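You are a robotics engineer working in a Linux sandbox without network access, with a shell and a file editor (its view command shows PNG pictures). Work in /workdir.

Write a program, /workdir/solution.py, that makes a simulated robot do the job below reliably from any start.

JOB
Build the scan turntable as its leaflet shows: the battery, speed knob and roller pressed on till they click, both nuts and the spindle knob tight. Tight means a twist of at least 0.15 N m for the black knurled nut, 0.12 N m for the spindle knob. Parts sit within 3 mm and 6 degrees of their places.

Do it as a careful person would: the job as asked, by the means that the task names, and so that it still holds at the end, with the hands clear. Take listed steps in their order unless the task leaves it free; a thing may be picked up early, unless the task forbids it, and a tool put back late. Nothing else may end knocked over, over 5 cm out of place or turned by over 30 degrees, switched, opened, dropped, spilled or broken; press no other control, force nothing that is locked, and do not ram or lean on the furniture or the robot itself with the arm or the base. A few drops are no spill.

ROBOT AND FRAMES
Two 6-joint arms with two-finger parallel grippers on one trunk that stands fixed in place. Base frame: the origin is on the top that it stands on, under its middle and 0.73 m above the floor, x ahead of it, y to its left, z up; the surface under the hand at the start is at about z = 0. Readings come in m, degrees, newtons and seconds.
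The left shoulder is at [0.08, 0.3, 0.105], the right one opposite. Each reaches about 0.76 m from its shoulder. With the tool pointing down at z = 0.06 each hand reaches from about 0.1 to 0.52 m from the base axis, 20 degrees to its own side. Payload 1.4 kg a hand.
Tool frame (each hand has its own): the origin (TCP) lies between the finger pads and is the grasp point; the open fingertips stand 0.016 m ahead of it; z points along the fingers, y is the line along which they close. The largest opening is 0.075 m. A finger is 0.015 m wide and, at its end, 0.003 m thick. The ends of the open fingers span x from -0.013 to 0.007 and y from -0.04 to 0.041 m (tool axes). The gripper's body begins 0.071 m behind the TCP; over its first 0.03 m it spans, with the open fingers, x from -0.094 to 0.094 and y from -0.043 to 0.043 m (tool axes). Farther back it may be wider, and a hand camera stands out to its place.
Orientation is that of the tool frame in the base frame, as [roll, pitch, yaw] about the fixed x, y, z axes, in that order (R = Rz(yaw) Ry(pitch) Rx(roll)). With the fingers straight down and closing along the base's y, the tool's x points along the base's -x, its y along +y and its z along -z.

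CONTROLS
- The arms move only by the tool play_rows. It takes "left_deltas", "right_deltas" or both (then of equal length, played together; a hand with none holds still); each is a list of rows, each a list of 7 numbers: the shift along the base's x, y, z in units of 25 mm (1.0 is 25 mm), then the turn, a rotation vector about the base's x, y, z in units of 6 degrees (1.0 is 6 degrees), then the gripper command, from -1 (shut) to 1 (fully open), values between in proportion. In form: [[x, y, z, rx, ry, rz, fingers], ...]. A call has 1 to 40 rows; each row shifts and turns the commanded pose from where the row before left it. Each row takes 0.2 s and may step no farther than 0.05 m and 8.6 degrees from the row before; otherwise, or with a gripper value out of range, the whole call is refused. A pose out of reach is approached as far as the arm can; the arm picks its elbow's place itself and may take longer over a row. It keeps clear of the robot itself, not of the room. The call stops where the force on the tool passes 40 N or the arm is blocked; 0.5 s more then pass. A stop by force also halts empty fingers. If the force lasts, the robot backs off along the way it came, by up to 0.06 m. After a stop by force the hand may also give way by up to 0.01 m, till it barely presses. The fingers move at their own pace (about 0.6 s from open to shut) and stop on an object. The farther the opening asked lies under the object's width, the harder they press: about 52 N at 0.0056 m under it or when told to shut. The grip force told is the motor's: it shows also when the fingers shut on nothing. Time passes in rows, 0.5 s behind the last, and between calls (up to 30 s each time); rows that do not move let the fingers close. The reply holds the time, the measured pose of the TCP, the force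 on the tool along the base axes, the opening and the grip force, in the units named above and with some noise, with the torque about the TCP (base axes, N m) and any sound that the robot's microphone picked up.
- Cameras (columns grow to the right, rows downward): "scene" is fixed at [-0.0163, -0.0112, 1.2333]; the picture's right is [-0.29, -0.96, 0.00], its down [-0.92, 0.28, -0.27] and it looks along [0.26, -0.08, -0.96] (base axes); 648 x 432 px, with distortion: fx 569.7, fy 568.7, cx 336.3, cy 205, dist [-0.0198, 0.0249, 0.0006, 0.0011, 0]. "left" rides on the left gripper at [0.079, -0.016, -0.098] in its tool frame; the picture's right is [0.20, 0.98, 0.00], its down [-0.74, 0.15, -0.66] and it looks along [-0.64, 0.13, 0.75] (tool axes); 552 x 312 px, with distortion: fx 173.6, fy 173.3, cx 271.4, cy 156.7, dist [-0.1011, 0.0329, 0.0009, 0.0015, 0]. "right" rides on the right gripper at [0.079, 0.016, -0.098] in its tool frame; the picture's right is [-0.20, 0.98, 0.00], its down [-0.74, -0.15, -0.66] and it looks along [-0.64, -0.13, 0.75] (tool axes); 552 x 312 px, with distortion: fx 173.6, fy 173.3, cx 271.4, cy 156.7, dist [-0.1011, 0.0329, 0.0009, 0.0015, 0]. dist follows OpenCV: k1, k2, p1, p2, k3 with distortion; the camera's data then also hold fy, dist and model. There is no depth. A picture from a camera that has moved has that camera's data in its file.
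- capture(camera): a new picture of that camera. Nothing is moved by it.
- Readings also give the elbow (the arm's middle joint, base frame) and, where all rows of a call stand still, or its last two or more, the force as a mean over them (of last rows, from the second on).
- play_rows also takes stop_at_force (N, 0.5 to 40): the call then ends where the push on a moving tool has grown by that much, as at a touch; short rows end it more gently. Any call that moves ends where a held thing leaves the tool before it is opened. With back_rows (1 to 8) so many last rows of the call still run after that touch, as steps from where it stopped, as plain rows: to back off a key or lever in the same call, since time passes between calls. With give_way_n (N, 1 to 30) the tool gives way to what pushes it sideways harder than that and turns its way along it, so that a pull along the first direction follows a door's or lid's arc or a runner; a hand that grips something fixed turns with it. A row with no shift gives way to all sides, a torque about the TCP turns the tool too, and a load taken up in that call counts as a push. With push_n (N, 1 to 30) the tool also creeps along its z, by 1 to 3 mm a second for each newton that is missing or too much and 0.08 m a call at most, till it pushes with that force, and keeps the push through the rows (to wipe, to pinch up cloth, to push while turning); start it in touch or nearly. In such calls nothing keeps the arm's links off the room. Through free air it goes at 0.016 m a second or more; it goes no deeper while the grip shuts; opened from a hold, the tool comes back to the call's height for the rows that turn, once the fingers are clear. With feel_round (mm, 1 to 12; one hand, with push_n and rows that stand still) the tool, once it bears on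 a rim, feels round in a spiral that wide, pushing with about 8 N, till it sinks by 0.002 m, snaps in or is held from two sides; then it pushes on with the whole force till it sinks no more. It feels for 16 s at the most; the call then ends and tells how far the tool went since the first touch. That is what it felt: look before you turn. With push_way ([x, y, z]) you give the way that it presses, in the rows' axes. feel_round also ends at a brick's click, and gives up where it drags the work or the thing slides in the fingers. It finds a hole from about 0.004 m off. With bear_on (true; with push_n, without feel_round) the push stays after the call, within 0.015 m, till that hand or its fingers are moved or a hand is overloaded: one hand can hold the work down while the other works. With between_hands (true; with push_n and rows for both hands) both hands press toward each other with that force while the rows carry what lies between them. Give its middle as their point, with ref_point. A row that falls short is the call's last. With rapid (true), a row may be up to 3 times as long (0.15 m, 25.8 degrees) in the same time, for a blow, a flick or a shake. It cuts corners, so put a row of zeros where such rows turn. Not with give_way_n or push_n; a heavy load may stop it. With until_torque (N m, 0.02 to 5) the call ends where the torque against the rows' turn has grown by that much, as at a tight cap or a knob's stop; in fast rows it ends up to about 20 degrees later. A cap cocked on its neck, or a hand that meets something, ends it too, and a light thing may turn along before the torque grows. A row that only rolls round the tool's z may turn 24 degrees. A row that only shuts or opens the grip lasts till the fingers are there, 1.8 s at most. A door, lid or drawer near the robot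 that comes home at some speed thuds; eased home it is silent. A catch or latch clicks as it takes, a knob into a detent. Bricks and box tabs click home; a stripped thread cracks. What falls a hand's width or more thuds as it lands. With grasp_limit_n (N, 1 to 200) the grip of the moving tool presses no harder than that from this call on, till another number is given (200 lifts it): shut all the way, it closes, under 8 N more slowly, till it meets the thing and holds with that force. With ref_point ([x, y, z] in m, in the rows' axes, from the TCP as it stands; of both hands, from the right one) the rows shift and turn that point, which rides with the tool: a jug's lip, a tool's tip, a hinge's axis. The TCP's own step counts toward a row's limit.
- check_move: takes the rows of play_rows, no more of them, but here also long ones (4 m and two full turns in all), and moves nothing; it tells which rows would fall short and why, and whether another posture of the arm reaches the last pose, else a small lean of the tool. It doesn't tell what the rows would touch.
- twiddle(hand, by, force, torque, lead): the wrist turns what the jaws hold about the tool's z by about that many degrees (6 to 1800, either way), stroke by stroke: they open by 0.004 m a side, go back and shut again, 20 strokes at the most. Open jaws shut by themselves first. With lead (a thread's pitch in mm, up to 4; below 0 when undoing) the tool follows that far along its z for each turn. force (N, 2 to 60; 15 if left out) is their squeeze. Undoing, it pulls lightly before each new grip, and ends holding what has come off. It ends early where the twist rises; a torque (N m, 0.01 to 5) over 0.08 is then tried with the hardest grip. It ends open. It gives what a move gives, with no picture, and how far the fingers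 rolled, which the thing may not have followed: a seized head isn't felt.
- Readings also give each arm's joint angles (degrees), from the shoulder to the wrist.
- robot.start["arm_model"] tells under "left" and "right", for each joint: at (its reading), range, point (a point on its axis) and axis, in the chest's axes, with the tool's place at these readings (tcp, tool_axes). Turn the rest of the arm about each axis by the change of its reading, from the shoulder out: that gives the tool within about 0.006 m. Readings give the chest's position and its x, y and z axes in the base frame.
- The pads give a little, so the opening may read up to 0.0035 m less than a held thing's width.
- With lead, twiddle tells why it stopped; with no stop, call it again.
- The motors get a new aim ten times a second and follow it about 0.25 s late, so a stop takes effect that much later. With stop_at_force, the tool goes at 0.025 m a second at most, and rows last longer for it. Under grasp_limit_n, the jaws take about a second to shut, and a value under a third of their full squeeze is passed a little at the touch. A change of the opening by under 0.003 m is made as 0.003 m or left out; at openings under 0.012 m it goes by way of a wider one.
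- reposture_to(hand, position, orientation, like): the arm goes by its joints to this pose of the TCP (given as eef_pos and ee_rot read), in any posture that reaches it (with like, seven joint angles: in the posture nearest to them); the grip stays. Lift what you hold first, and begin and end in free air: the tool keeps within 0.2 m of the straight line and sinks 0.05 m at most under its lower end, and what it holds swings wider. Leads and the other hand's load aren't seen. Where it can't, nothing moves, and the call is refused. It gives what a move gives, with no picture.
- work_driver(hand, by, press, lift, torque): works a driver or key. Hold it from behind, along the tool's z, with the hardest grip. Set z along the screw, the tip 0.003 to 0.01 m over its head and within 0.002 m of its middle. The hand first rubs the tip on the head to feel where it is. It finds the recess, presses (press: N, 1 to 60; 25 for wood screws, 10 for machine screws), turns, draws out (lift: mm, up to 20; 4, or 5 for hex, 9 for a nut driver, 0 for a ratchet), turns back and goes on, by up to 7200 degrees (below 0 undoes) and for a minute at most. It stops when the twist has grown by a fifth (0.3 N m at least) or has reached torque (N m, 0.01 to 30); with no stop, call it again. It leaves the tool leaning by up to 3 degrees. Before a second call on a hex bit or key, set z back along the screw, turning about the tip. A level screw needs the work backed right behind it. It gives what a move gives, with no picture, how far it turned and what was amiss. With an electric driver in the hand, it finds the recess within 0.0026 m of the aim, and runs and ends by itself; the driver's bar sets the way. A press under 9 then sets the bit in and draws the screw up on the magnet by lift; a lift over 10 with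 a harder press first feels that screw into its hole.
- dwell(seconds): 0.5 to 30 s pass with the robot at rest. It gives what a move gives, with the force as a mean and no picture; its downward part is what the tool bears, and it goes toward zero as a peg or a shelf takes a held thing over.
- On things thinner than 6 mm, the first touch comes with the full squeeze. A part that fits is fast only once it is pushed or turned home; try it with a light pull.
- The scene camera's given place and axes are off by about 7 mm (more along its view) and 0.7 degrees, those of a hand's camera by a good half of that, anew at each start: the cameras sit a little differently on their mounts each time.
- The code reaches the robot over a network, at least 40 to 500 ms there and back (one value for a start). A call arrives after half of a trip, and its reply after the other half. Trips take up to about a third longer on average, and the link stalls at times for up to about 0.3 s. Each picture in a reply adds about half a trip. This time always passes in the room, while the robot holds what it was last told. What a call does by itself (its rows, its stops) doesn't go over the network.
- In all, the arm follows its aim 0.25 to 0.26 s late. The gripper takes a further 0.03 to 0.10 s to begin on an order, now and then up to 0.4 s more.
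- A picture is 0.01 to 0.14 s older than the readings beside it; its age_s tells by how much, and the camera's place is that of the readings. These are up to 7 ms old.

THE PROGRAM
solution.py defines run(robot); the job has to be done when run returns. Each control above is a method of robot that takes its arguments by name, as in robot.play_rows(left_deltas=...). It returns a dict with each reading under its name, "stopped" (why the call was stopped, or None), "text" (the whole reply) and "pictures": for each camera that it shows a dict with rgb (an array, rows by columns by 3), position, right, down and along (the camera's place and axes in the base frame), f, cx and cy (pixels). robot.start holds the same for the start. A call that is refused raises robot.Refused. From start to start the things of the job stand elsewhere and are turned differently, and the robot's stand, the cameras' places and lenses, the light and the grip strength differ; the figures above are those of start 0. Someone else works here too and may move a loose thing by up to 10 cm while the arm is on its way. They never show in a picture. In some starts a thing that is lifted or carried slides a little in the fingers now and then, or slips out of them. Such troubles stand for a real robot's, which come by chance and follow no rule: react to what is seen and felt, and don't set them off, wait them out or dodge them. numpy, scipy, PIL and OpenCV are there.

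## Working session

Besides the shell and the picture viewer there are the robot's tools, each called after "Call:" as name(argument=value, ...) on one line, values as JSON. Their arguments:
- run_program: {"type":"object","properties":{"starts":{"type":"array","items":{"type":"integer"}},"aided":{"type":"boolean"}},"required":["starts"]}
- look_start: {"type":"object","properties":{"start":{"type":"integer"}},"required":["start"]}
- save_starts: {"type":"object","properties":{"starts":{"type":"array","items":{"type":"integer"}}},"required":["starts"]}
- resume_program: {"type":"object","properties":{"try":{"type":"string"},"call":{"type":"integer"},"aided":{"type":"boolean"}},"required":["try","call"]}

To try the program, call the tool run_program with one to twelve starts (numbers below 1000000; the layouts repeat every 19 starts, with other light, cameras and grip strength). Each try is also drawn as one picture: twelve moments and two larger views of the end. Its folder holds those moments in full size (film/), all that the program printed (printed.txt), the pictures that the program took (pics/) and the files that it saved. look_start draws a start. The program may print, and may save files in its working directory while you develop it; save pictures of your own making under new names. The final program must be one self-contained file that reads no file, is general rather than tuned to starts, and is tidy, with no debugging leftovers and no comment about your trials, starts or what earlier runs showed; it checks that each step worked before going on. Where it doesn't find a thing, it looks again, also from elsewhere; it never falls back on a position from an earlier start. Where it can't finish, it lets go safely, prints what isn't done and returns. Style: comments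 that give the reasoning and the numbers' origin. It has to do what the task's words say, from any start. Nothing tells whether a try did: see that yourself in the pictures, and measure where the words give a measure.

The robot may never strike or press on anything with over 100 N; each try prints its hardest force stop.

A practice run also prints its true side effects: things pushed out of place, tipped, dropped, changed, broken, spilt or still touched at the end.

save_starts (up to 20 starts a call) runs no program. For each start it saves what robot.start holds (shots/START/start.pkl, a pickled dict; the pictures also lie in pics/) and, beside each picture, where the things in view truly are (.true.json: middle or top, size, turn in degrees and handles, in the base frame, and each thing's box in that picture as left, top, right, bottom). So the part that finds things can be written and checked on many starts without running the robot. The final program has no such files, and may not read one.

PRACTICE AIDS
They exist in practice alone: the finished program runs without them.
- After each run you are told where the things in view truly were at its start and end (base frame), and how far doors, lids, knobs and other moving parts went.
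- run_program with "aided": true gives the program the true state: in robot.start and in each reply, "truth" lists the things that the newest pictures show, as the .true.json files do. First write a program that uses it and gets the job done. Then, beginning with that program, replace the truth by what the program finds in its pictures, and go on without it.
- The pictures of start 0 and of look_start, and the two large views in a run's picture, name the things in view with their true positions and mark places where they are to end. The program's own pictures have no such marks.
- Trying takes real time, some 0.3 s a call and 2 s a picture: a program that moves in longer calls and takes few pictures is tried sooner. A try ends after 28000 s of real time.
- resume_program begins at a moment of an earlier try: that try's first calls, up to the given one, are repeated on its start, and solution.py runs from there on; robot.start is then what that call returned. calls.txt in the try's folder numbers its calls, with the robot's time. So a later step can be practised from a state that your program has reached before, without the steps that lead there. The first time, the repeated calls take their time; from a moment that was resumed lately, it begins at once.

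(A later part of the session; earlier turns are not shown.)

```bash
cd /workdir/dev; cat src/h_table.py
```

```text
# ---------------------------------------------------------------------------
# What is known of the table.
# ---------------------------------------------------------------------------

MAST = Shape([Cylinder(radius, 0, top, 'dark') for radius, top in ((54, 15), (40, 70), (26, 150))], pitch=9)
LEAFLET = Shape([Box((306, 433), 0, 3, 'white', sign=-1)], pitch=6)
LEANING = pose(0 * UP, about(1, -59 * DEG)) @ pose([0.153, 0, 0])  # A leaflet, from the middle of its foot.
SMALL_PARTS = [kind for kind in KINDS if kind.radius < 0.017]  # From above they look much alike.
SURE = 1.0  # A sighting is worth more than this once a hand's camera has made out its edges.


def find_base(scan, shape):
    """The pose of the base (of this shape, with what is fitted to it), if the view shows it.  Only its
    rings and pins tell one end from the other: 0.76 or more of the edges match, against under 0.5."""
    ahead = lambda p: (p[..., 0] > 0.1) & (p[..., 0] < 0.65) & (np.abs(p[..., 1]) < 0.55)
    doubt = spread([4 * MM, 4 * MM, 8 * MM], [0.7 * DEG, 0.7 * DEG, 4 * DEG])
    fits = [search_fit(scan.view, shape, seen.pose @ standing(0, 0, half), doubt) for half in (0, np.pi)
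            for seen in likeliest(scan.search(BASE, standing(0, 0, np.arange(0, 180, 10) * DEG), ahead, 128, 0.25))[:3]]
    best = max(fits, key=lambda fit: fit.match, default=None)
    note('find_base', fits=[(f.match, f.pose) for f in fits])  # DEV
    return levelled(best.pose) if best and best.match > 0.55 else None


def find_leaflets(view, base):
    """The room that the leaflets and their stands take, in strips: ours is behind the base, the neighbour's to its left."""
    strips, guess = [], standing(base[0, 3] + 0.14, base[1, 3])
    for doubt in spread([0.03, 0.05, MM], [0.1 * DEG, DEG, 2 * DEG]), spread([4 * MM, 0.04, MM], [0.1 * DEG, DEG, DEG]):
        fit = max((search_fit(view, LEAFLET, guess @ LEANING, doubt) for _ in range(3)), key=lambda f: f.match)
        # One that is not made out is given more room.
        place, spare = (fit.pose, 6) if fit.match > 0.5 else (guess @ LEANING, 30)
        strips += [carry(place, block((x, x + 10), (-216 - spare, 216 + spare), (-3, spare)))
                   for x in range(-153, 153, 10)]
        guess = place @ inverse(LEANING) @ pose([0, 0.67, 0])
    return [np.vstack([strip, strip * [1, 1, 0]]) for strip in strips]


def find_rack(scan, base):
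    """The wooden rack's outline, as a flat piece; it is 15 mm thick."""
    rows, columns = np.nonzero(ndimage.binary_opening(length((scan.tones - TONES['wood']) * TONE_WEIGHTS) < 0.55,
                                                      iterations=2))
    points = scan.view.on_plane(np.c_[columns, rows], 15 * MM) if len(rows) else np.zeros((0, 3))
    points = points[(np.abs(points[:, 0] - 0.35) < 0.3) & (np.abs(points[:, 1] - base[1, 3]) < 0.45)]
    if len(points) < 100:
        return []
    points = points[length(points - np.median(points, 0)) < 0.11]
    corners = cv2.boxPoints(cv2.minAreaRect(points[:, :2].astype(np.float32)))
    return [np.array([[*corner, z] for corner in corners for z in (0, 15 * MM)])]


def platter_fit(view, shape, guess, others):
    """A Fit of the platter (of this shape, with its pegs) in whatever turn it has.  Only its small bosses tell that."""
    doubt = spread([0.5 * MM, 0.5 * MM, 0.2 * MM], np.array([0.1, 0.1, 3]) * DEG)
    turns = np.arange(-PLATTER.period / 2, PLATTER.period / 2, 3) * DEG
    return max((Fit(view, shape, place, doubt, others) for place in guess @ standing(0, 0, turns)),
               key=lambda fit: fit.match)


class Table:
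    """The base's pose, what is fitted to it (in its frame), the loose things, and what stands fixed."""

    def __init__(self, arms):
        self.arms, self.base = arms, None
        self.fitted, self.loose = [Thing(BASE, np.eye(4))], []
        self.fixtures, self.rack, self.clutter = MAST.pieces, [], []
        self.overview = None  # The scan of the scene camera's last picture.
        self.mistakes = []    # Sightings that a closer look did not bear out.

    @property
    def build(self):
        return Thing(Assembly(self.fitted), self.base)

    def chart(self, view):
        """Finds the fixtures in a picture of the scene camera.  The wall is where the mat ends."""
        self.fixtures = MAST.pieces + find_leaflets(view, self.base)
        scan = self.scan(view)
        wall = view.on_plane(np.argwhere(ndimage.binary_opening(scan.mat, iterations=4))[::20, ::-1])[:, 0].max()
        self.fixtures.append(block((max(wall, self.base[0, 3] + 0.25) / MM, 900), (-900, 900), (0, 600)))
        self.rack = find_rack(scan, self.base)

    def scan(self, view, with_build=False):
        """A scan in which the robot and the fixtures are left out, and mostly the build and the rack too."""
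        robot = [piece for arm in self.arms for piece in arm.pieces(arm is not view.arm)]
        return Scan(view, self.fixtures + robot + ([] if with_build else self.build.pieces + self.rack))

    def terrain(self, arm, extra=(), without=None):
        """All that is in this arm's way, with the other arm as a column where it is parked, and the room into
        which the mast leans back.  Beyond our share of the table the neighbour's things are not told apart."""
        y = 300 if arm.side == 'right' else -300
        others = [block((10, 110), (y - 50, y + 50), (0, 450)), block((-200, 10), (-35, 35), (0, 600)),
                  block((150, 700), (self.base[1, 3] / MM + 560, 900), (0, 90))]
        things = [piece for thing in [self.build] + self.loose if thing is not without for piece in thing.pieces]
        return Terrain(self.fixtures + self.rack + self.clutter + things + others + list(extra))

    def is_ours(self, points):
        return (points[..., 0] > 0.02) & (points[..., 0] < 0.72) & (np.abs(points[..., 1] - self.base[1, 3]) < 0.56)

    def needed(self, kind):
        return sum(step.kind is kind for step in STEPS) - sum(thing.shape is kind for thing in self.fitted)

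    def foreign(self, place):
        """A malus for what lies well beyond the yellow line, 0.35 m left of the base, where the neighbour's things are."""
        return 4 * np.clip(place[1, 3] - self.base[1, 3] - 0.38, 0, 0.1)

    def trusts(self, thing):
        """Some of the neighbour's small things pass for ours even from close by, with a worth of up to 1.46."""
        return thing.worth > (1.55 if thing.shape in SMALL_PARTS and self.foreign(thing.pose) else 0.6)

    def parts(self, kind):
        """The loose things that are taken for the parts of this kind, the likeliest first."""
        alike = [thing for thing in self.loose if thing.shape is kind and thing.worth > 0.2]
        return sorted(alike, key=lambda thing: (not self.trusts(thing), -thing.worth))[:self.needed(kind)]

    def take_in(self, scan, wanted):
        """Where `wanted` holds, forgets the things that are gone and searches by colour for the kinds
        that are not yet accounted for.  Gives the new sightings."""
        self.loose = [thing for thing in self.loose if not (wanted(thing.pose[:3, 3]) and scan.lacks(thing))]
        kinds = [kind for kind in KINDS if self.needed(kind)
                 > sum(part.worth > SURE and self.trusts(part) for part in self.parts(kind))]
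        new = []
        for seen in likeliest([seen for kind in kinds for seen in scan.search(kind, kind.upright, wanted)]):
            mistaken = sum(old.shape is seen.shape and overlap(old, seen) for old in self.mistakes)
            seen.worth = max(0.01, seen.quality - 0.3 * mistaken - self.foreign(seen.pose))
            rivals = [thing for thing in self.loose if overlap(thing, seen)]
            # Edges alone may deceive: the idler's hub has those of the spindle knob.
            beats = all(min(thing.worth, thing.quality + 0.5) < seen.worth for thing in rivals)
            if beats and not overlap(seen, Thing(BASE, self.base)):
                self.loose = [thing for thing in self.loose if thing not in rivals] + [seen]
                new.append(seen)
        return new

    def take_stock(self, view):
        """Brings all that is loose up to date from a picture of the scene camera."""
        self.overview = self.scan(view)
        self.take_in(self.overview, self.is_ours)
        self.clutter = [piece for piece in self.overview.strangers(self.loose) if self.is_ours(piece.mean(0))]
        note('stock', cam=view.pose, loose=[(t.shape, t.pose, t.worth) for t in self.loose], clutter=[c.mean(0) for c in self.clutter])  # DEV

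    def identify(self, whole, scan, thing):
        """Tells by its edges and colours in a hand's picture what a thing is, and just where.  The right kind has
        0.6 to 0.95 of its edges matched.  Those against the build or a leaflet count only if too few others show."""
        others, options = self.around(thing), []
        plain = lambda view: len(view.edge_marks(thing.shape, thing.pose, others)[0]) > 0.5 * len(thing.edges(view.eye))
        if not (view := next(filter(plain, (scan.view, whole)), None)):
            return
        if astray(thing.pose):  # Its colours have been weighed already.
            fit = search_fit(view, thing.shape, thing.pose, thing.doubt + spread(1.5 * MM, 2 * DEG), others)
            note('ident2', kind=thing.shape, match=fit.match, pose=fit.pose, guess=thing.pose, cam=view.pose, tool=view.arm.tool, w=view.arm.opening)  # DEV
            return self.confirm(thing, thing.shape, fit, fit.match > 0.42)
        for kind in SMALL_PARTS if thing.shape in SMALL_PARTS else [thing.shape]:
            doubt = spread(np.array([5, 5, 0.8]) * MM, np.array([0.3, 0.3, 0.01 if kind.period == 15 else 9]) * DEG)
            guess = levelled(thing.pose)
            # Prints and shadows have edges too, so the place that the colours suggest is tried as well.
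            fits = [search_fit(view, kind, guess, doubt, others)]
            fits += [Fit(view, kind, guess, doubt, others, start=seen.pose) for seen in scan.match(kind, guess, 12)]
            if kind is PLATTER:
                fits = [platter_fit(view, kind, max(fits, key=lambda fit: fit.match).pose, others)]
            for fit in fits:
                # Small parts are told apart by colour; a large one's outline holds even where its colour is washed out.
                colour = max([-0.5 * (kind in SMALL_PARTS)] + [seen.quality for seen in scan.match(kind, fit.pose, 2)])
                options.append((fit.match + colour + 0.1 * (kind is thing.shape), colour, kind, fit))
        score, thing.quality, kind, fit = max(options, key=lambda option: option[0])
        note('ident', was=thing.shape, worth=thing.worth, kind=kind, score=score, match=fit.match, pose=fit.pose, guess=thing.pose, cam=view.pose, tool=view.arm.tool, w=view.arm.opening)  # DEV
        self.confirm(thing, kind, fit, min(fit.match, score - 0.15) > 0.58)

    def confirm(self, thing, kind, fit, holds):
        """Takes a thing to be of this kind and where this fit has it, or else to be a mistake."""
        if holds:
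            thing.shape, thing.pose, thing.doubt = kind, fit.pose, fit.doubt
            thing.worth = SURE + min(fit.match, thing.quality + 0.6) - self.foreign(fit.pose)
            self.loose = [other for other in self.loose if other is thing or not overlap(other, thing)]
            self.clutter = [piece for piece in self.clutter
                            if length(piece.mean(0) - fit.pose[:3, 3]) > kind.radius + 0.02]
        else:
            thing.worth = 0.0
            self.mistakes.append(copy.copy(thing))

    def examine(self, view, centre):
        """Brings the things around a point up to date from a hand's picture: colours propose, edges confirm."""
        scan = self.scan(view)
        wanted = lambda points: (length(points[..., :2] - centre[:2]) < 0.12) & self.is_ours(points)
        for thing in [thing for thing in self.loose if wanted(thing.pose[:3, 3])]:
            self.identify(view, scan, thing)
        for thing in self.take_in(scan, wanted):
            self.identify(view, scan, thing)

    def disbelieve(self, parts):
        """Forgets these sightings, so that the parts are searched for and looked at anew."""
        self.mistakes += parts
        self.loose = [thing for thing in self.loose if thing not in parts]

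    def blind_spots(self):
        """The points of the table at which the overview shows neither the mat nor a known thing, amid most others first."""
        view, terrain = self.overview.view, self.terrain(self.arms[0])
        points = np.array([[x, self.base[1, 3] + y, 0] for x in np.arange(0.06, 0.64, 0.03)
                           for y in np.arange(-0.42, 0.43, 0.03)])
        mat = sample(grown(self.overview.mat, 4).astype(np.uint8), view.project(points))
        points = points[~(view.shows(view.project(points)) & (mat > 0))
                        & [terrain.is_bare(point, 0.02) for point in points]]
        return sorted(points, key=lambda point: -np.sum(length(points - point) < 0.08))

    def hiding_places(self, kind):
        """Where to look for a part till one is found: at all that has not been made out, and where the
        overview is blind.  Only then will one do that lies near the neighbour's things; else look all over."""
        unsure = [thing for thing in self.parts(kind) + self.loose if thing.worth < SURE]
        near = [thing.pose[:3, 3]
                for thing in unsure if not self.trusts(thing)] + [piece.mean(0) for piece in self.clutter]
        near += self.blind_spots() + [piece.mean(0) for piece in self.rack] + [thing.pose[:3, 3] for thing in unsure]
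        grid = [np.array([x, self.base[1, 3] + y, 0]) for x in (0.1, 0.26, 0.42, 0.57)
                for y in np.arange(-0.45, 0.5, 0.15)]
        visited = []
        for places, will_do in (([place for place in near if not self.foreign(pose(place))], self.trusts),
                                (near + grid, lambda part: part.worth > 0.6)):
            for place in places:
                if any(map(will_do, self.parts(kind))):
                    return
                if all(length((place - other)[:2]) > 0.09 for other in visited):
                    visited.append(place)
                    yield place * [1, 1, 0]

    def solids(self, things):
        """The convex pieces of the build, the rack and these things, with their colours."""
        things = [Thing(thing.shape, self.base @ thing.pose) for thing in self.fitted] + things
        return [(piece, solid.colour) for thing in things for piece, solid in zip(thing.pieces, thing.shape.solids)] + [
            (piece, 'wood') for piece in self.rack]

    def leads(self, kind, signs, count):
        """The points on the table or the build about which the scene camera shows most signs of a part, the plainest first."""
        view, build = self.overview.view, Terrain(self.build.pieces + self.rack)
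        outline = cv2.convexHull(np.argwhere(ndimage.binary_opening(self.overview.mat,
                                                                    iterations=4))[:, ::-1].astype(np.int32))
        blur = 0.6 * max(kind.radius, kind.height / 2) * view.focus[0] / length(view.eye - self.base[:3, 3])
        signs = cv2.GaussianBlur(np.maximum(signs, 0) * cv2.fillConvexPoly(0 * signs, outline, 1), (0, 0), blur)
        pixels = np.argwhere((signs == cv2.dilate(signs, np.ones((15, 15)))) & (signs > 0.01))[:, ::-1]
        leads, heights = [], np.arange(0.1, -MM, -0.5 * MM)
        for pixel in sorted(pixels, key=lambda pixel: -signs[pixel[1], pixel[0]]):
            ray = np.linspace(view.on_plane(pixel, heights[0]), view.on_plane(pixel, heights[-1]), len(heights))
            leads.append(ray[np.argmax(build.distance(ray) == 0)])
        return [lead for lead in leads if self.is_ours(lead) and not self.foreign(pose(lead))][:count]

    def bare_spots(self, terrain, kind, near):
        """Spots between the robot and the leaflet where a part can stand well clear of all else, nearest first."""
        spots = [np.array([x, y, 0]) for x in np.arange(0.18, 0.47, 0.035) for y in np.arange(-0.42, 0.3, 0.035)]
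        spots = [spot for spot in spots if spot[1] < self.base[1, 3] + 0.3 and terrain.is_bare(spot, kind.radius + 0.018)
                 and all(length((spot - arm.link.points[0])[:2]) > 0.17 for arm in self.arms)
                 and self.overview.is_bare(Thing(kind, pose(spot)), 0.9)]
        return sorted(spots, key=lambda spot: length(spot - near))

    def around(self, part):
        """The things that may hide some of a part."""
        return [self.build] + [other for other in self.loose if other is not part
                               and length(other.pose[:3, 3] - part.pose[:3, 3]) < other.shape.radius + 0.1]

    def host(self, step):
        return next(thing for thing in self.fitted if thing.shape is (step.host or BASE))

    def place(self, step, turn=0.0):
        """Pose of the step's part in the base's frame, once it is fitted."""
        return levelled(self.host(step).pose @ standing(*step.at, turn), step.seat)

    def sight_base(self, view, step, part):
        """The base's pose as this view shows it, with `part` in front; brings the step's host up to date.
        This pose shares the calibration's errors with all else in the view, so they drop out."""
        build = self.build
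        away = self.base[:3, 3] - view.eye
        fit = Fit(view, build.shape, self.base, spread(1.5 * MM, 0.4 * DEG, arm=away), [part])
        if fit.count < 100:  # So little of it tells nothing.
            return self.base
        if fit.match < 0.6:  # The base may have been pushed.
            doubt = spread(1 * MM, 0.3 * DEG, arm=away) + spread([6 * MM, 6 * MM, 0], [0, 0, 3 * DEG])
            fit = max(fit, search_fit(view, build.shape, self.base, doubt, [part]), key=lambda f: f.match)
        note('base', cam=view.pose, tool=view.arm.tool, w=view.arm.opening, pose=fit.pose, match=fit.match, count=fit.count, fitted=[(t.shape, t.pose) for t in self.fitted], part=(part.shape, part.pose))  # DEV
        if fit.match < (0.35 if length(gap(fit.pose, self.base)[:3]) < 5 * MM else 0.65):
            raise Setback('the base is not where it was')
        self.base = levelled(fit.pose)
        if step.host:
            self.sight_host(view, step, part, fit.pose)
        return fit.pose

    def sight_host(self, view, step, part, base):
        """A host has some play in its seat; the platter turns at a touch, with the pegs that are on it."""
        host = self.host(step)
        riders = [thing for thing in self.fitted if thing.shape in (step.host, step.kind)]
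        rig, guess = Assembly(Thing(t.shape, inverse(host.pose) @ t.pose) for t in riders), base @ host.pose
        others = [part] + [Thing(t.shape, base @ t.pose) for t in self.fitted if t not in riders]
        doubt = spread([0.4 * MM, 0.4 * MM, 0.2 * MM], np.array([0.1, 0.1, 1]) * DEG)
        seen = platter_fit(view, rig, guess, others) if step.host is PLATTER else Fit(view, rig, guess, doubt, others)
        if seen.match > 0.45:
            change = levelled(inverse(base) @ seen.pose, host.pose[2, 3]) @ inverse(host.pose)
            for thing in riders:
                thing.pose = change @ thing.pose
```

```bash
cd /workdir/dev; cat src/i_plan.py; sed -n 35,50p src/g_calib.py
```

```text
# ---------------------------------------------------------------------------
# Choosing the arm and the grip.  A grip is a yaw and a tilt of the tool in the part's frame; the
# tilt is about the line along which the fingers close, and lets the arm reach farther.
# ---------------------------------------------------------------------------

YAWS = np.arange(0, 360, 15)
TILTS = np.array([-30, -20, -10, 0, 6, 12, 18, 24, 30, 36, 45, 54])
TIP_BALLS = 40   # So many of the hand's balls fill the fingers' ends.
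SPARE = 18 * MM  # The fingers come down this much wider open than a part is.


def grip_pose(kind, yaw, tilt):
    rotation = about(2, yaw * DEG) @ about(1, -tilt * DEG) @ TOOL_DOWN
    return pose(kind.level * UP - rotation @ PINCH, rotation)


def headroom(kind, place):
    """The rise from a grip that brings the fingertips 12 mm above the part."""
    return carry(place, kind.hull)[:, 2].max() - carry(place, kind.level * UP[None])[0, 2] + 17 * MM


def tool_costs(arm, terrain, tools, opening, rise, leeway=0.0):
    """How awkward each pose of the tool is; infinite where it, or the pose `rise` above it, won't do.
    A pose that was chosen before is given some `leeway`, for what a closer look has shifted."""
    low, high = arm.link.inverse(tools), arm.link.inverse(raised(tools, rise))
    room = np.minimum(arm.link.room(low), arm.link.room(high))
    slack = 1000 * leeway * DEG
    fine, costs = room > 3 * DEG - slack, np.full(room.shape, np.inf)
    if fine.any():
        clear = arm.clearances(terrain, low[fine], min(opening, WIDEST))
        tips, rest = clear[:, :TIP_BALLS].min(1), clear[:, TIP_BALLS:].min(1)
        lean, bend = np.pi - lean_of(tools[fine]), arm.bend(high[fine])
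        # The elbow should be neither nearly straight nor near 140 degrees, where the arm meets itself.
        cost = (np.exp(-tips / (3 * MM)) + 3 * np.exp(-rest / (6 * MM)) + 2 * np.exp(-room[fine] / (8 * DEG))
                + ((lean - 10 * DEG) / (22 * DEG)) ** 2 + np.exp((low[fine][:, 2] - 138 * DEG) / (5 * DEG))
                + 0.5 * np.exp((STRAIGHT - bend) / (10 * DEG)))
        costs[fine] = np.where((tips > -1 * MM - leeway) & (rest > 3 * MM - leeway) & (bend > 25 * DEG - 3 * slack),
                               cost, np.inf)
    return costs


def grip_costs(arm, terrain, kind, place, spare, rise=None):
    """Costs of all grips (by tilt and yaw) on a part at this place."""
    tools = place @ grip_pose(kind, *np.meshgrid(YAWS, TILTS))
    return tool_costs(arm, terrain, tools, max(kind.grips.values()) + spare, rise or headroom(kind, place))


def place_costs(arm, terrain, step, place):
    costs = grip_costs(arm, terrain, step.kind, place, 8 * MM, step.top - step.seat + 13 * MM)
    if step.finish == 'screw':
        # A thread takes few strokes only if the hand has room to turn both ways.
        fine = np.isfinite(costs)
        strokes = sum(np.logical_and.accumulate([np.roll(fine, way * i, 1) for i in range(1, 6)]).sum(0)
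                      for way in (-1, 1))
        costs = np.where(strokes >= 3, costs + 8 / np.maximum(strokes, 1), np.inf)
    return costs


def carry_costs(kind, here, there):
    """Costs of taking a part between two places, by its turn on the way, the tilt and the grip's yaw."""
    allowed = np.where(np.isin(YAWS, list(kind.grips)), 0, np.inf)
    return np.array([here + allowed + np.roll(there, -i, 1) for i in range(len(YAWS))])


class Move:
    """Taking a part by a grip and turning it by `turn`: to its place, or to a `spot` on the table
    from which a better grip or the other arm can take it there.  Then `target` is its pose at that spot."""

    def __init__(self, arm, part, spare, costs, spot=None):
        self.arm, self.part, self.spare, self.costs, self.spot = arm, part, spare, costs, spot
        self.choose()

    def choose(self):
        turn_index, *self.index = np.unravel_index(np.argmin(self.costs), self.costs.shape)
        tilt, yaw = TILTS[self.index[0]], YAWS[self.index[1]]
        self.cost, self.turn = self.costs.min(), YAWS[turn_index] * DEG
        self.grip, self.width = grip_pose(self.part.shape, yaw, tilt), self.part.shape.grips.get(yaw)
        self.target = None if self.spot is None else standing(*self.spot[:2], self.turn)

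    def rule_out(self, other):
        """Drops the grip of another move, which the robot won't make, and doubts those near it."""
        if self.arm is other.arm and self.part is other.part:
            tilt, yaw = other.index
            apart = np.hypot((TILTS[:, None] - TILTS[tilt]) / 12, wrapped(YAWS - YAWS[yaw], 360) / 30)
            self.costs = self.costs + np.where(apart > 0, 0.5 * np.exp(-apart ** 2), np.inf)


def plan_twist(table, arms, step, variety):
    """The arm and the grip with which to go on screwing down a part that has been let go."""
    costs = np.array([place_costs(arm, table.terrain(arm), step, table.base @ table.place(step)) for arm in arms])
    side, tilt, yaw = np.unravel_index(np.argmin(costs + variety * RANDOM.random(costs.shape)), costs.shape)
    return arms[side], grip_pose(step.kind, YAWS[yaw], TILTS[tilt])


def plan_move(table, arms, step, parts, variety, spare=SPARE):
    """The best next move with one of these parts, or None.  `variety` adds random costs, so that a retry goes another way."""
    kind, place = step.kind, table.base @ table.place(step)
    noise = lambda: variety * RANDOM.random((len(TILTS), len(YAWS))) + variety * RANDOM.random()
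    fallen = next((part for part in parts if part.fallen), None)
    # A fallen part comes first, as it may be in the way.  The large ones fit best straight from where they lean.
    if fallen and (kind.radius < 0.04 or lean_of(fallen.pose) > 30 * DEG):
        return plan_righting(table, arms, fallen, variety)
    terrains = {arm: table.terrain(arm, without=fallen) for arm in arms}
    ends = {arm: place_costs(arm, terrains[arm], step, place) + noise() for arm in arms}
    picks = {(arm, part): grip_costs(arm, terrains[arm], kind, part.pose, spare) + noise() for arm in arms
             for part in parts}
    same = np.where(YAWS % kind.period == 0, 0, np.inf)[:, None, None]
    moves = [Move(arm, part, spare, carry_costs(kind, costs, ends[arm]) + same) for (arm, part), costs in picks.items()]
    detour = 2.5  # What setting a part down and taking it again costs by itself.
    if min(move.cost for move in moves) > 2 + detour:
        for spot in table.bare_spots(terrains[arms[0]], kind, place[:3, 3] * [0.7, 0.7, 0])[:40:2]:
            there = {arm: grip_costs(arm, terrains[arm], kind, pose(spot), SPARE) for arm in arms}
            onward = np.array([min((carry_costs(kind, np.roll(there[arm], -i, 1), ends[arm]) + same).min() for arm in arms)
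                               for i in range(len(YAWS))])
            moves += [Move(arm, part, spare, carry_costs(kind, costs, there[arm]) + onward[:, None, None] + detour, spot)
                      for (arm, part), costs in picks.items()]
    for margin in 10 * MM, 2 * MM:
        left = [copy.copy(move) for move in moves]
        for _ in range(60):
            best = min(left, key=lambda move: move.cost)
            if not np.isfinite(best.cost):
                break
            if best.arm.admits(best.arm.link.inverse(best.part.pose @ best.grip), min(best.width + spare, WIDEST),
                               margin):
                return best
            for move in left:
                move.rule_out(best)
            for move in left:
                move.choose()
    if spare == SPARE:  # The part may stand close to something.
        return plan_move(table, arms, step, parts, variety, SPARE / 2)


Righting = collections.namedtuple('Righting', 'cost arm part grip width spare target')


def plan_righting(table, arms, part, variety):
    """The best move for a part that has fallen, or None.  It is gripped with the fingers closing level, and the hand
    pitches about that line till it stands; if no arm can, it is first laid down at a handier spot and heading."""
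    kind, terrains = part.shape, {arm: table.terrain(arm, without=part) for arm in arms}
    yaws, tilts, widest = list(kind.grips), np.arange(-128, 129, 4), max(kind.grips.values())
    spots = table.bare_spots(table.terrain(arms[0]), kind, np.array([0.3, table.base[1, 3], 0]))
    sites = np.array([standing(*spot[:2], YAWS * DEG) for spot in spots[:60:1 + len(spots) // 30]]).reshape(-1, 4, 4)
    if not spots:
        return None
    if kind.period == 15:  # A round part may be thought of as turned so that a grip is just level.
        part.pose = part.pose @ standing(0, 0, np.arctan2(part.pose[2, 1], part.pose[2, 0]))

    @functools.lru_cache(None)
    def landings(arm, yaw, tilt, lean):
        places = sites @ kind.resting(yaw, lean)
        costs = tool_costs(arm, terrains[arm], places @ grip_pose(kind, yaw, tilt), widest + SPARE, 25 * MM)
        return sorted(zip(costs + variety * RANDOM.random(len(costs)), places), key=lambda landing: landing[0])

    def moves(place, leans, count):
        tools = place @ grip_pose(kind, *np.meshgrid(yaws, tilts))
        for arm, spare in itertools.product(arms, (SPARE, SPARE / 2)):  # It may lie close to something.
            costs = tool_costs(arm, terrains[arm], tools, widest + spare, headroom(kind, place))
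            costs += (tools[..., 2, 1] / 0.1) ** 2 + SPARE / spare + variety * RANDOM.random(costs.shape)
            for (tilt, row), lean in itertools.product(zip(tilts, costs), leans):
                yaw = yaws[np.argmin(row)]
                if row.min() < 12 and abs(tilt - lean) < 65:
                    yield from (Righting(row.min() + cost + (wrapped(lean, 90) / 25) ** 2, arm, part, grip_pose(kind, yaw, tilt),
                                         kind.grips[yaw], spare, target)
                                for cost, target in landings(arm, yaw, tilt, lean)[:count])

    def admitted(options):
        for move in sorted(options, key=lambda move: move.cost)[:40]:
            ends = move.arm.link.inverse(np.array([part.pose, move.target]) @ move.grip)
            if move.cost < 30 and all(move.arm.admits(joints, move.width + move.spare, 4 * MM) for joints in ends):
                return move

    best = None if part.upside_down else admitted(moves(part.pose, kind.tips, 2))
    if best is None or best.cost > 13:
        laid = [move for move in moves(part.pose, (-90, 90), len(sites)) if move.cost < 10 + 6 * part.upside_down]
        truly = kind.flip if part.upside_down else np.eye(4)
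        onward = lambda move: min((later.cost for later in moves(move.target @ truly, kind.tips, 1)), default=np.inf)
        best = admitted([best] * bool(best) + [laid[i]._replace(cost=laid[i].cost + onward(laid[i]))
                                               for i in RANDOM.permutation(len(laid))[:80]])
    return best
    def base(self, values=None):
        x, y, yaw = np.moveaxis((self.values if values is None else values)[..., -3:] * self.scales[-3:], -1, 0)
        return standing(self.guess[0, 3] + x, self.guess[1, 3] + y, yaw_of(self.guess) + yaw)

    def expected(self, arm, joints):
        """What is sighted, in the camera's frame; how each unknown moves it there; and its scatter."""
        values = self.values + 1e-4 * np.eye(len(self.values) + 1, len(self.values), -1)
        link, mount = self.amended(arm, values)
        seen = inverse(mount) if joints is None else inverse(link.forward(joints) @ mount) @ self.base(values)
        far = lever(seen[0, :3, 3])
        return seen[0], gap(seen[1:], seen[0]).T / 1e-4, FINGER_SCATTER if joints is None else far @ CAMERA_SCATTER @ far.T

    def gain(self, arm, joints):
        """How much a picture of the base from this posture would add to what is known."""
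        _, rates, scatter = self.expected(arm, joints)
        return np.linalg.slogdet(self.info + rates.T @ np.linalg.solve(3 * scatter, rates))[1]
```

```bash
cd /workdir/dev; cat src/j_hand.py
```

```text
# ---------------------------------------------------------------------------
# Holding, inserting and tightening a part.
# ---------------------------------------------------------------------------

class Hold:
    """A part between the fingers; `grip` is its pose in the tool frame.  Against the dark base the
    edges of dark parts mislead, so the grip is measured over the mat, at the part's `origin`."""

    def __init__(self, arm, part):
        self.arm, self.kind, self.width, self.origin = arm, part.shape, arm.opening, part.pose
        # The fingers have centred the part, and squared it if it has flat sides.
        self.grip = inverse(arm.tool) @ part.pose
        if astray(part.pose):
            self.grip = nudged(self.grip, np.r_[0, 0, 0, np.cross(self.grip[:3, 2],
                                                                  unit(self.grip[:3, 2] * [1, 0, 1]))])
        if len(self.kind.grips) < len(YAWS):
            self.grip = self.grip @ standing(0, 0, wrapped(np.arctan2(-self.grip[1, 0], self.grip[1, 1]), np.pi / 2))
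        self.grip[1, 3] -= carry(self.grip, self.kind.level * UP[None])[0, 1]

    @property
    def thing(self):
        return Thing(self.kind, self.arm.tool @ self.grip)

    @property
    def load(self):
        return carry(self.grip, self.kind.hull)

    @property
    def lost(self):
        return self.arm.opening < self.width - 4 * MM

    def sight(self, view, others, margin):
        """A fit of the part, and whether it has slid: then it must fit better so, by this margin.
        One view tells a part's lean and its distance too poorly, so these are left as they were."""
        tool, guess = self.arm.tool, self.thing.pose
        doubt = spread(np.array([1.2, 0.4, 0.7]) * MM, np.array([0.4, 0.4, 0.8]) * DEG, tool[:3, :3],
                       guess[:3, 3] - carry(tool, PINCH[None])[0])
        stayed = Fit(view, self.kind, guess, doubt, others)
        slid = search_fit(view, self.kind, guess, doubt + spread(4 * MM * UP, 0),
                          others) if stayed.match < 0.85 else stayed
        note('held', kind=self.kind, cam=view.pose, tool=tool, w=self.arm.opening, pose=stayed.pose, slid=slid.pose, guess=guess, m0=stayed.match, match=slid.match)  # DEV
        apart = length(np.subtract(*view.project(np.array([slid.pose, stayed.pose])[:, :3, 3])))
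        return (slid, True) if slid.match > stayed.match + margin and apart > 1.5 else (stayed, False)

    def measure(self, others):
        """Measures how the part sits in the fingers now; tells whether it was recognised, or is hidden by them."""
        fit, _ = self.sight(self.arm.look(), others, 0.1)
        self.check()
        if fit.match > 0.3:
            self.grip = inverse(self.arm.tool) @ fit.pose
        return fit.match > 0.3 or fit.count < 15

    def swung(self, angles):
        """A peg's grip, once it has swung by these angles about its ball."""
        ball = carry(self.grip, PEG.solids[-1].middle[None])[0]
        return pose(ball, about(1, angles)) @ pose(-ball) @ self.grip

    def swing(self, view):
        """The least such swing that explains where a picture shows the peg's blue; the ball may hide all of it.
        The stem's tone has 0.35 to 0.8 more blue than red, and no other near it more than 0.05."""
        scan, angles, scores = Scan(view), np.arange(-45, 46) * DEG, []
        blue = np.clip(scan.tones[..., 2] - scan.tones[..., 1] - 0.2, -0.2, 0.2) * (view.blind == 0)
        for grip in self.swung(angles):
            tones, cover, low = scan.draw(PEG, self.arm.tool @ grip)
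            stem = np.maximum(tones[..., 2] - tones[..., 1], 0)
            scores.append(np.sum(stem * scan.window(blue, low, low + cover.shape[::-1])))
        return angles[np.argmax(scores - 2 * np.abs(angles))]

    def check(self):
        if self.lost:
            raise Setback(f'the {self.kind.name} slipped out')


class Insertion:
    """Brings a held part from above its place into it.

    The fits are tighter than the arm is exact, the pins have flat tops, and friction stops the arm
    from sliding under load.  So the part is set on lightly, and lifted and set on elsewhere if it
    did not go in.  `errors` are guesses of how far the part truly is from where it is reckoned; each
    miss makes some of them less likely, and the next try goes where most of the rest agree."""

    def __init__(self, table, hold, step, turn):
        self.table, self.hold, self.arm, self.step, self.turn = table, hold, hold.arm, step, turn
        self.drift = np.zeros(3)  # How far the part lands from where it is sent.
        self.swings = step.kind is PEG  # It is held by its ball, and swings about that if pushed hard or rocked.
        # 4.5 N are enough to be sure of a touch, and 5.5 mm to be sure that the part has gone in.
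        self.push = 7 * MM if self.swings else max(4.5 * self.arm.softness(hold.thing.pose[:3, 3]), 5.5 * MM)
        self.arm.sounds = ''
        self.arm.dip(self.arm.sent, 8 * MM)  # So the joints' backlash is taken up as it will be in each try.
        view = self.arm.look()
        _, self.in_doubt = hold.sight(view, [table.build], 0.2)
        self.first_swing = hold.swing(view) if self.swings else 0.0  # Only the picture's own error, as yet.
        self.sight_seat(view)
        # A single camera is least sure along its line of sight; some guesses are wild ones.
        sight = unit(self.seat[:3, :3].T @ (view.eye - hold.thing.pose[:3, 3]))
        draws = RANDOM.normal(size=(6000, 4)) * RANDOM.choice([1, 1, 1, 2, 3], (6000, 1))
        self.errors = np.array([0.8, 0.8, 0.7]) * MM * draws[:, :3] + 1 * MM * draws[:, 3:] * sight
        self.odds = np.full(len(draws), 1 / len(draws))

    def sight_seat(self, view):
        self.seat = self.table.sight_base(view, self.step, self.hold.thing) @ self.table.place(self.step, self.turn)
        tool = self.tool_for(np.zeros(2), self.step.seat)
        joints = self.arm.link.inverse(np.array([tool, self.tool_for(np.zeros(2), self.step.top + 5 * MM)]))
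        if not np.all(self.arm.reaches(joints, 0)) or self.arm.clearances(
                self.table.terrain(self.arm), joints[0], self.arm.opening).min() < -1.5 * MM:
            raise Setback(f'the {self.hold.kind.name} cannot be fitted as it is held')

    def tool_for(self, spot, height, lean=np.zeros(3)):
        """The tool's pose that sets the part's foot this far off the seat's middle and above the table."""
        return self.seat @ pose(np.r_[spot, height - self.step.seat] - self.drift, turn(lean)) @ inverse(self.hold.grip)

    def where(self):
        """The foot's offset from the seat's middle, and its height above the table, as reckoned."""
        return (inverse(self.seat) @ self.hold.thing.pose)[:3, 3] + self.step.seat * UP

    @property
    def height(self):
        return self.where()[2] + self.odds @ self.errors[:, 2]

    @property
    def clicked(self):
        return 'snap' in self.arm.sounds

    def peck(self, spot, depth, trust):
        """Lifts the part and lowers it at a spot; gives how far from there it came to rest."""
        self.arm.dip(self.tool_for(spot, depth), self.step.top + 8 * MM + max(0.0, self.drift[2]) - depth)
        miss = self.where() - np.r_[spot, depth]
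        self.drift = np.clip(self.drift + np.multiply(trust, miss), -15 * MM, 15 * MM)
        note('peck', spot=spot, at=self.where(), h=self.height, F=self.arm.force, up=miss[2], depth=depth, drift=self.drift)  # DEV
        self.hold.check()
        return miss

    def chances(self, spots, play):
        """For each spot and each guess, the chance that the part goes in there."""
        return 0.9 / (1 + (length(spots[..., None, :] + self.errors[:, :2]) / play) ** 4)

    def best_spot(self):
        spots = -RANDOM.choice(self.errors[:, :2], 200, p=self.odds)
        return spots[np.argmax(self.chances(spots, self.step.play + 0.3 * MM) @ self.odds)]

    def missed(self, at):
        """Most misses end on the rim, and so tell the error in height; near ones may wedge a little lower."""
        below = self.step.rim - at[2] - self.errors[:, 2]
        near = 0.6 * self.chances(at[:2], self.step.play + 1 * MM)
        ending = (1 - near) * np.exp(-0.5 * (below / (0.45 * MM)) ** 2) + 0.3 * near * (np.abs(below - 1.7 * MM) < 1.7 * MM)
        self.odds *= (1 - self.chances(at[:2], self.step.play)) * (ending + 0.02)
        self.odds /= self.odds.sum()

    def rock(self, spot):
        """Wobbles the part under the push, to free it where it has wedged."""
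        depth = self.where()[2] - self.push
        ways = [np.array([np.cos(a), np.sin(a)]) for a in np.arange(9) * np.pi / 4]
        tools = [self.tool_for(spot + 1.5 * MM * way, depth, 2 * DEG * np.array([-way[1], way[0], 0])) for way in ways]
        self.arm.slide(*tools, self.tool_for(spot, depth))

    def sink(self, goal):
        """Lowers a part that has gone in to this height."""
        spot, rocks = self.where()[:2], 0
        for _ in range(14):
            if self.arm.held_up - self.drift[2] < 0.6 * self.push:
                self.arm.slide(self.tool_for(spot, self.where()[2] - 1.2 * self.push), step=4 * MM)
            elif self.height > goal + 1.5 * MM and rocks < 3 and not self.clicked:
                self.rock(spot)
                rocks += 1
            else:
                break
            note('sink', at=self.where(), h=self.height, F=self.arm.force, up=self.arm.held_up, rocks=rocks)  # DEV

    def press_with(self, *forces):
        for force in forces:
            if not self.clicked:
                self.arm.push(self.hold.thing.pose[:3, 3], force)
                note('press', at=self.where(), h=self.height, F=self.arm.force, up=self.arm.held_up, snap=self.clicked)  # DEV
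        self.arm.relax()

    def press(self):
        """Presses till the catch clicks.  The catches take some 16 N, but a part that is held a little askew
        binds, and from 25 N on the fingers slide.  Then it is let go, and pressed on its top with shut fingers."""
        arm, hold = self.arm, self.hold
        self.press_with(15, 20, 24)
        if not self.clicked:
            tool, clear, span = arm.tool, headroom(hold.kind, hold.thing.pose), hold.width + 12 * MM
            arm.set_fingers(span)
            arm.rise(clear)
            arm.set_fingers(0)
            arm.dip(raised(tool, clear - 15 * MM), 10 * MM)
            self.press_with(15, 22, 28, 34)
            arm.rise(15 * MM)
            if not self.clicked:
                arm.set_fingers(span)
                arm.land(tool, np.zeros(3))
                arm.set_fingers(0)
        return self.clicked

    def square_platter(self):
        """The platter turns a little as a peg goes in; the peg leads it back to how the leaflet shows it.  Tells
        whether the peg is in its boss at all: beside it, it would stand just as low, but 11 mm or more off."""
        arm, platter = self.arm, self.table.host(self.step)
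        arm.relax()
        for _ in range(8):  # The first shifts only take up the joints' friction.
            base = self.table.sight_base(arm.look(), self.step, self.hold.thing)
            self.seat, off = base @ self.table.place(self.step, self.turn), wrapped(yaw_of(platter.pose), PLATTER.period * DEG)
            note('square', off=off, at=self.where())  # DEV
            if length(self.where()[:2]) > 8 * MM:
                return False
            if abs(off) < 1.5 * DEG:  # That is 1.3 mm at the pegs.
                break
            turns = standing(0, 0, [0, -np.clip(off, -15 * DEG, 15 * DEG)])
            here, there = (base @ platter.pose @ turns @ standing(*self.step.at))[:, :3, 3]
            arm.slide(shifted(arm.sent, there - here), step=1 * MM)
        return True

    def finish(self):
        """Takes a part home that has gone in; tells whether it got there.  Fingertips that land beside
        it may hold it up a little, and then it slides home when let go."""
        step = self.step
        if step.finish != 'click':
            self.sink(step.seat)
            home = self.height < step.seat + min(0.35 * (step.rim - step.seat), 6 * MM)
            return home and (step.host is not PLATTER or self.square_platter())
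        if not self.clicked:
            self.sink(step.seat + 3 * MM)
        return self.clicked or self.press()

    def feel_rim(self):
        """The height that the part is reckoned at when set on well off the middle.  On one side it may slip off."""
        across, rests = 5.5 * MM * (self.seat[:3, :3].T @ self.arm.tool[:3, 1])[:2], []
        for side in 1, -1:
            self.peck(side * across, self.step.rim - self.push, (0.3, 0.3, 0))
            rests.append(self.where())
        highest = max(rests, key=lambda rest: rest[2])
        self.missed(highest)
        return highest[2]

    def look_again(self):
        """A peg's miss may have turned the platter, or swung the peg.  Such swings are told to 2 degrees."""
        self.peck(np.zeros(2), self.step.top + 8 * MM, 0)
        view = self.arm.look()
        swing = self.hold.swing(view) - self.first_swing
        note('swing', swing=swing, first=self.first_swing)  # DEV
        if abs(swing) > 2.5 * DEG:
            self.hold.grip, self.odds[:] = self.hold.swung(swing), self.odds.mean()
        self.sight_seat(view)

    def run(self, tries):
        """Tells whether the part went in; if not, it is left in the air."""
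        step, jams = self.step, 0
        for _ in range(3):  # In the air, to learn the drift.
            if length(self.peck(np.zeros(2), step.top + 5 * MM, 0.8)) < 3.5 * MM:
                break
        felt = self.feel_rim() if step.lead else 0.0  # So short a way in can only be told from that.
        for _ in range(tries):
            self.peck(self.best_spot(), step.rim - self.push, (0.35, 0.35, 0))
            rest = self.where()
            felt = max(felt, rest[2])
            if not step.lead and not self.swings and 1.2 * MM < step.rim - self.height < 3.5 * MM:
                self.rock(rest[:2])
                note('rock', at=self.where(), h=self.height, F=self.arm.force, up=self.arm.held_up, rocks=0)  # DEV
            entered = rest[2] < felt - 0.55 * step.lead if step.lead else self.height < step.rim - 3.5 * MM
            if not entered and not self.clicked:
                self.missed(rest)
            elif step.finish == 'screw' or self.finish():
                return True
            else:
                self.missed(rest)
                if (jams := jams + 1) == 2:
                    break
            if self.swings:
                self.look_again()
        self.arm.slide(raised(self.arm.sent, self.arm.held_up + step.top + 12 * MM - self.where()[2]))
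        return False


class Tightening:
    """Screws down a part that sits on its thread, by strokes about the thread's axis.  The tool
    mostly leans, so the robot's own twiddling, which turns about the tool's axis, would not do."""

    PITCH = 1 * MM
    TIGHT = 0.27  # N m: well over the 0.15 asked for, as friction adds up to 0.1 to the reading.
    PRESS = 8     # N: by its weight alone the base holds only 0.3 N m before it turns along.

    def __init__(self, table, hold, step, turn):
        self.table, self.hold, self.step = table, hold, step
        self.base = table.sight_base(hold.arm.look(), step, hold.thing)
        self.top, self.turned = (inverse(self.base) @ hold.thing.pose)[2, 3], 0.0
        self.use(hold.arm, inverse(hold.grip), turn)

    def use(self, arm, grip, turn=0.0):
        """Lays out the strokes for an arm and a grip."""
        self.arm = self.hold.arm = arm
        self.hold.grip, self.turn, self.drift = inverse(grip), turn, np.zeros(3)
        self.angles = self.span()
        if len(self.angles) < 7:
            raise Setback(f'there is no room to turn the {self.hold.kind.name}')

    @property
    def place(self):
        """The part's pose on the base, sunk by its turns so far; the threads are 6 to 7 mm long."""
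        return levelled(self.table.place(self.step, self.turn),
                        self.top - min(self.PITCH * self.turned / (2 * np.pi), 7 * MM))

    @property
    def axis(self):
        return (self.base @ self.place)[:3, 3]

    @property
    def angle(self):
        return yaw_of(inverse(self.base @ self.place) @ self.hold.thing.pose)

    def tools(self, angles):
        """The tool's poses that turn the part by these angles from how it was set on."""
        return self.base @ self.place @ standing(0, 0, angles) @ inverse(self.hold.grip)

    def sight(self):
        self.base = self.table.sight_base(self.arm.look(), self.step, Thing(self.hold.kind, self.base @ self.place))

    def span(self):
        """The angles of the longest stroke that the arm and the room allow."""
        angles = np.arange(70, -76, -5) * DEG
        fine = np.isfinite(tool_costs(self.arm, self.table.terrain(self.arm), raised(self.tools(angles), self.step.seat - self.top),
                                      self.hold.width + SPARE, self.top - self.step.seat + 12 * MM, 1 * MM))
        middle = np.argmin(np.abs(angles))
        return angles[middle + 1 - np.logical_and.accumulate(fine[middle::-1]).sum():
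                      middle + np.logical_and.accumulate(fine[middle:]).sum()]

    def wring(self, angles, pace, **options):
        """Presses the part down and turns it through these angles; tells whether the twist ended that."""
        arm, start = self.arm, self.angle
        arm.push(self.axis, self.PRESS)
        stop = arm.attempt(arm.pressing(arm.link.inverse(self.tools(angles)), self.axis, self.PRESS), pace, **options)
        self.turned += max(0.0, start - self.angle)
        note('stroke', stop=stop, T=arm.torque[2], F=arm.force, reached=self.angle, at=(inverse(self.base @ self.table.place(self.step)) @ self.hold.thing.pose)[:3, 3], w=arm.opening)  # DEV
        if stop and 'torque' not in stop:
            raise Setback(stop)
        return bool(stop)

    def stroke(self):
        """Tells whether the part got tight.  A stop by the twist slackens the arm, so the twist is then
        measured at rest, 7 degrees farther on; it grows by 0.012 N m a degree."""
        for _ in range(6):
            ahead = self.angles[:-1][self.angles[:-1] < self.angle - 2 * DEG]
            if not len(ahead) or not self.wring(ahead, 0.8, until_torque=0.3):
                break
            self.wring(np.full(4, self.angle - 7 * DEG), 0.3)
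            if self.arm.torque[2] > self.TIGHT:
                return True
        return False

    def take_anew(self, look):
        """Lets go, turns the hand back and grips again; tells whether the part was there."""
        arm, hold, here = self.arm, self.hold, self.angle
        arm.relax()
        arm.span = hold.width + SPARE
        back = np.r_[here, self.angles[self.angles > here][::-1]]
        arm.follow([arm.goal] * 2
                   + [*arm.link.inverse(raised(self.tools(back), np.linspace(0, 6 * MM, len(back))))], 0.8)
        if look:
            self.sight()
        self.drift = arm.land(self.tools(self.angles[0]), self.drift)
        arm.set_fingers(0)
        return abs(arm.opening - hold.width) < 1.5 * MM

    def run(self):
        """Tells whether the part got tight.  If not, it is not on its thread."""
        holding = self.arm.span == 0
        for count in itertools.count():
            if holding and self.stroke():
                return True
            if self.turned > 12 * 2 * np.pi or count > 200:  # The threads have about six turns.
                return False
            holding = self.take_anew(count % 5 == 4) or self.take_anew(True)
            if not holding:
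                raise Setback(f'the fingers do not close well on the {self.hold.kind.name}')
```

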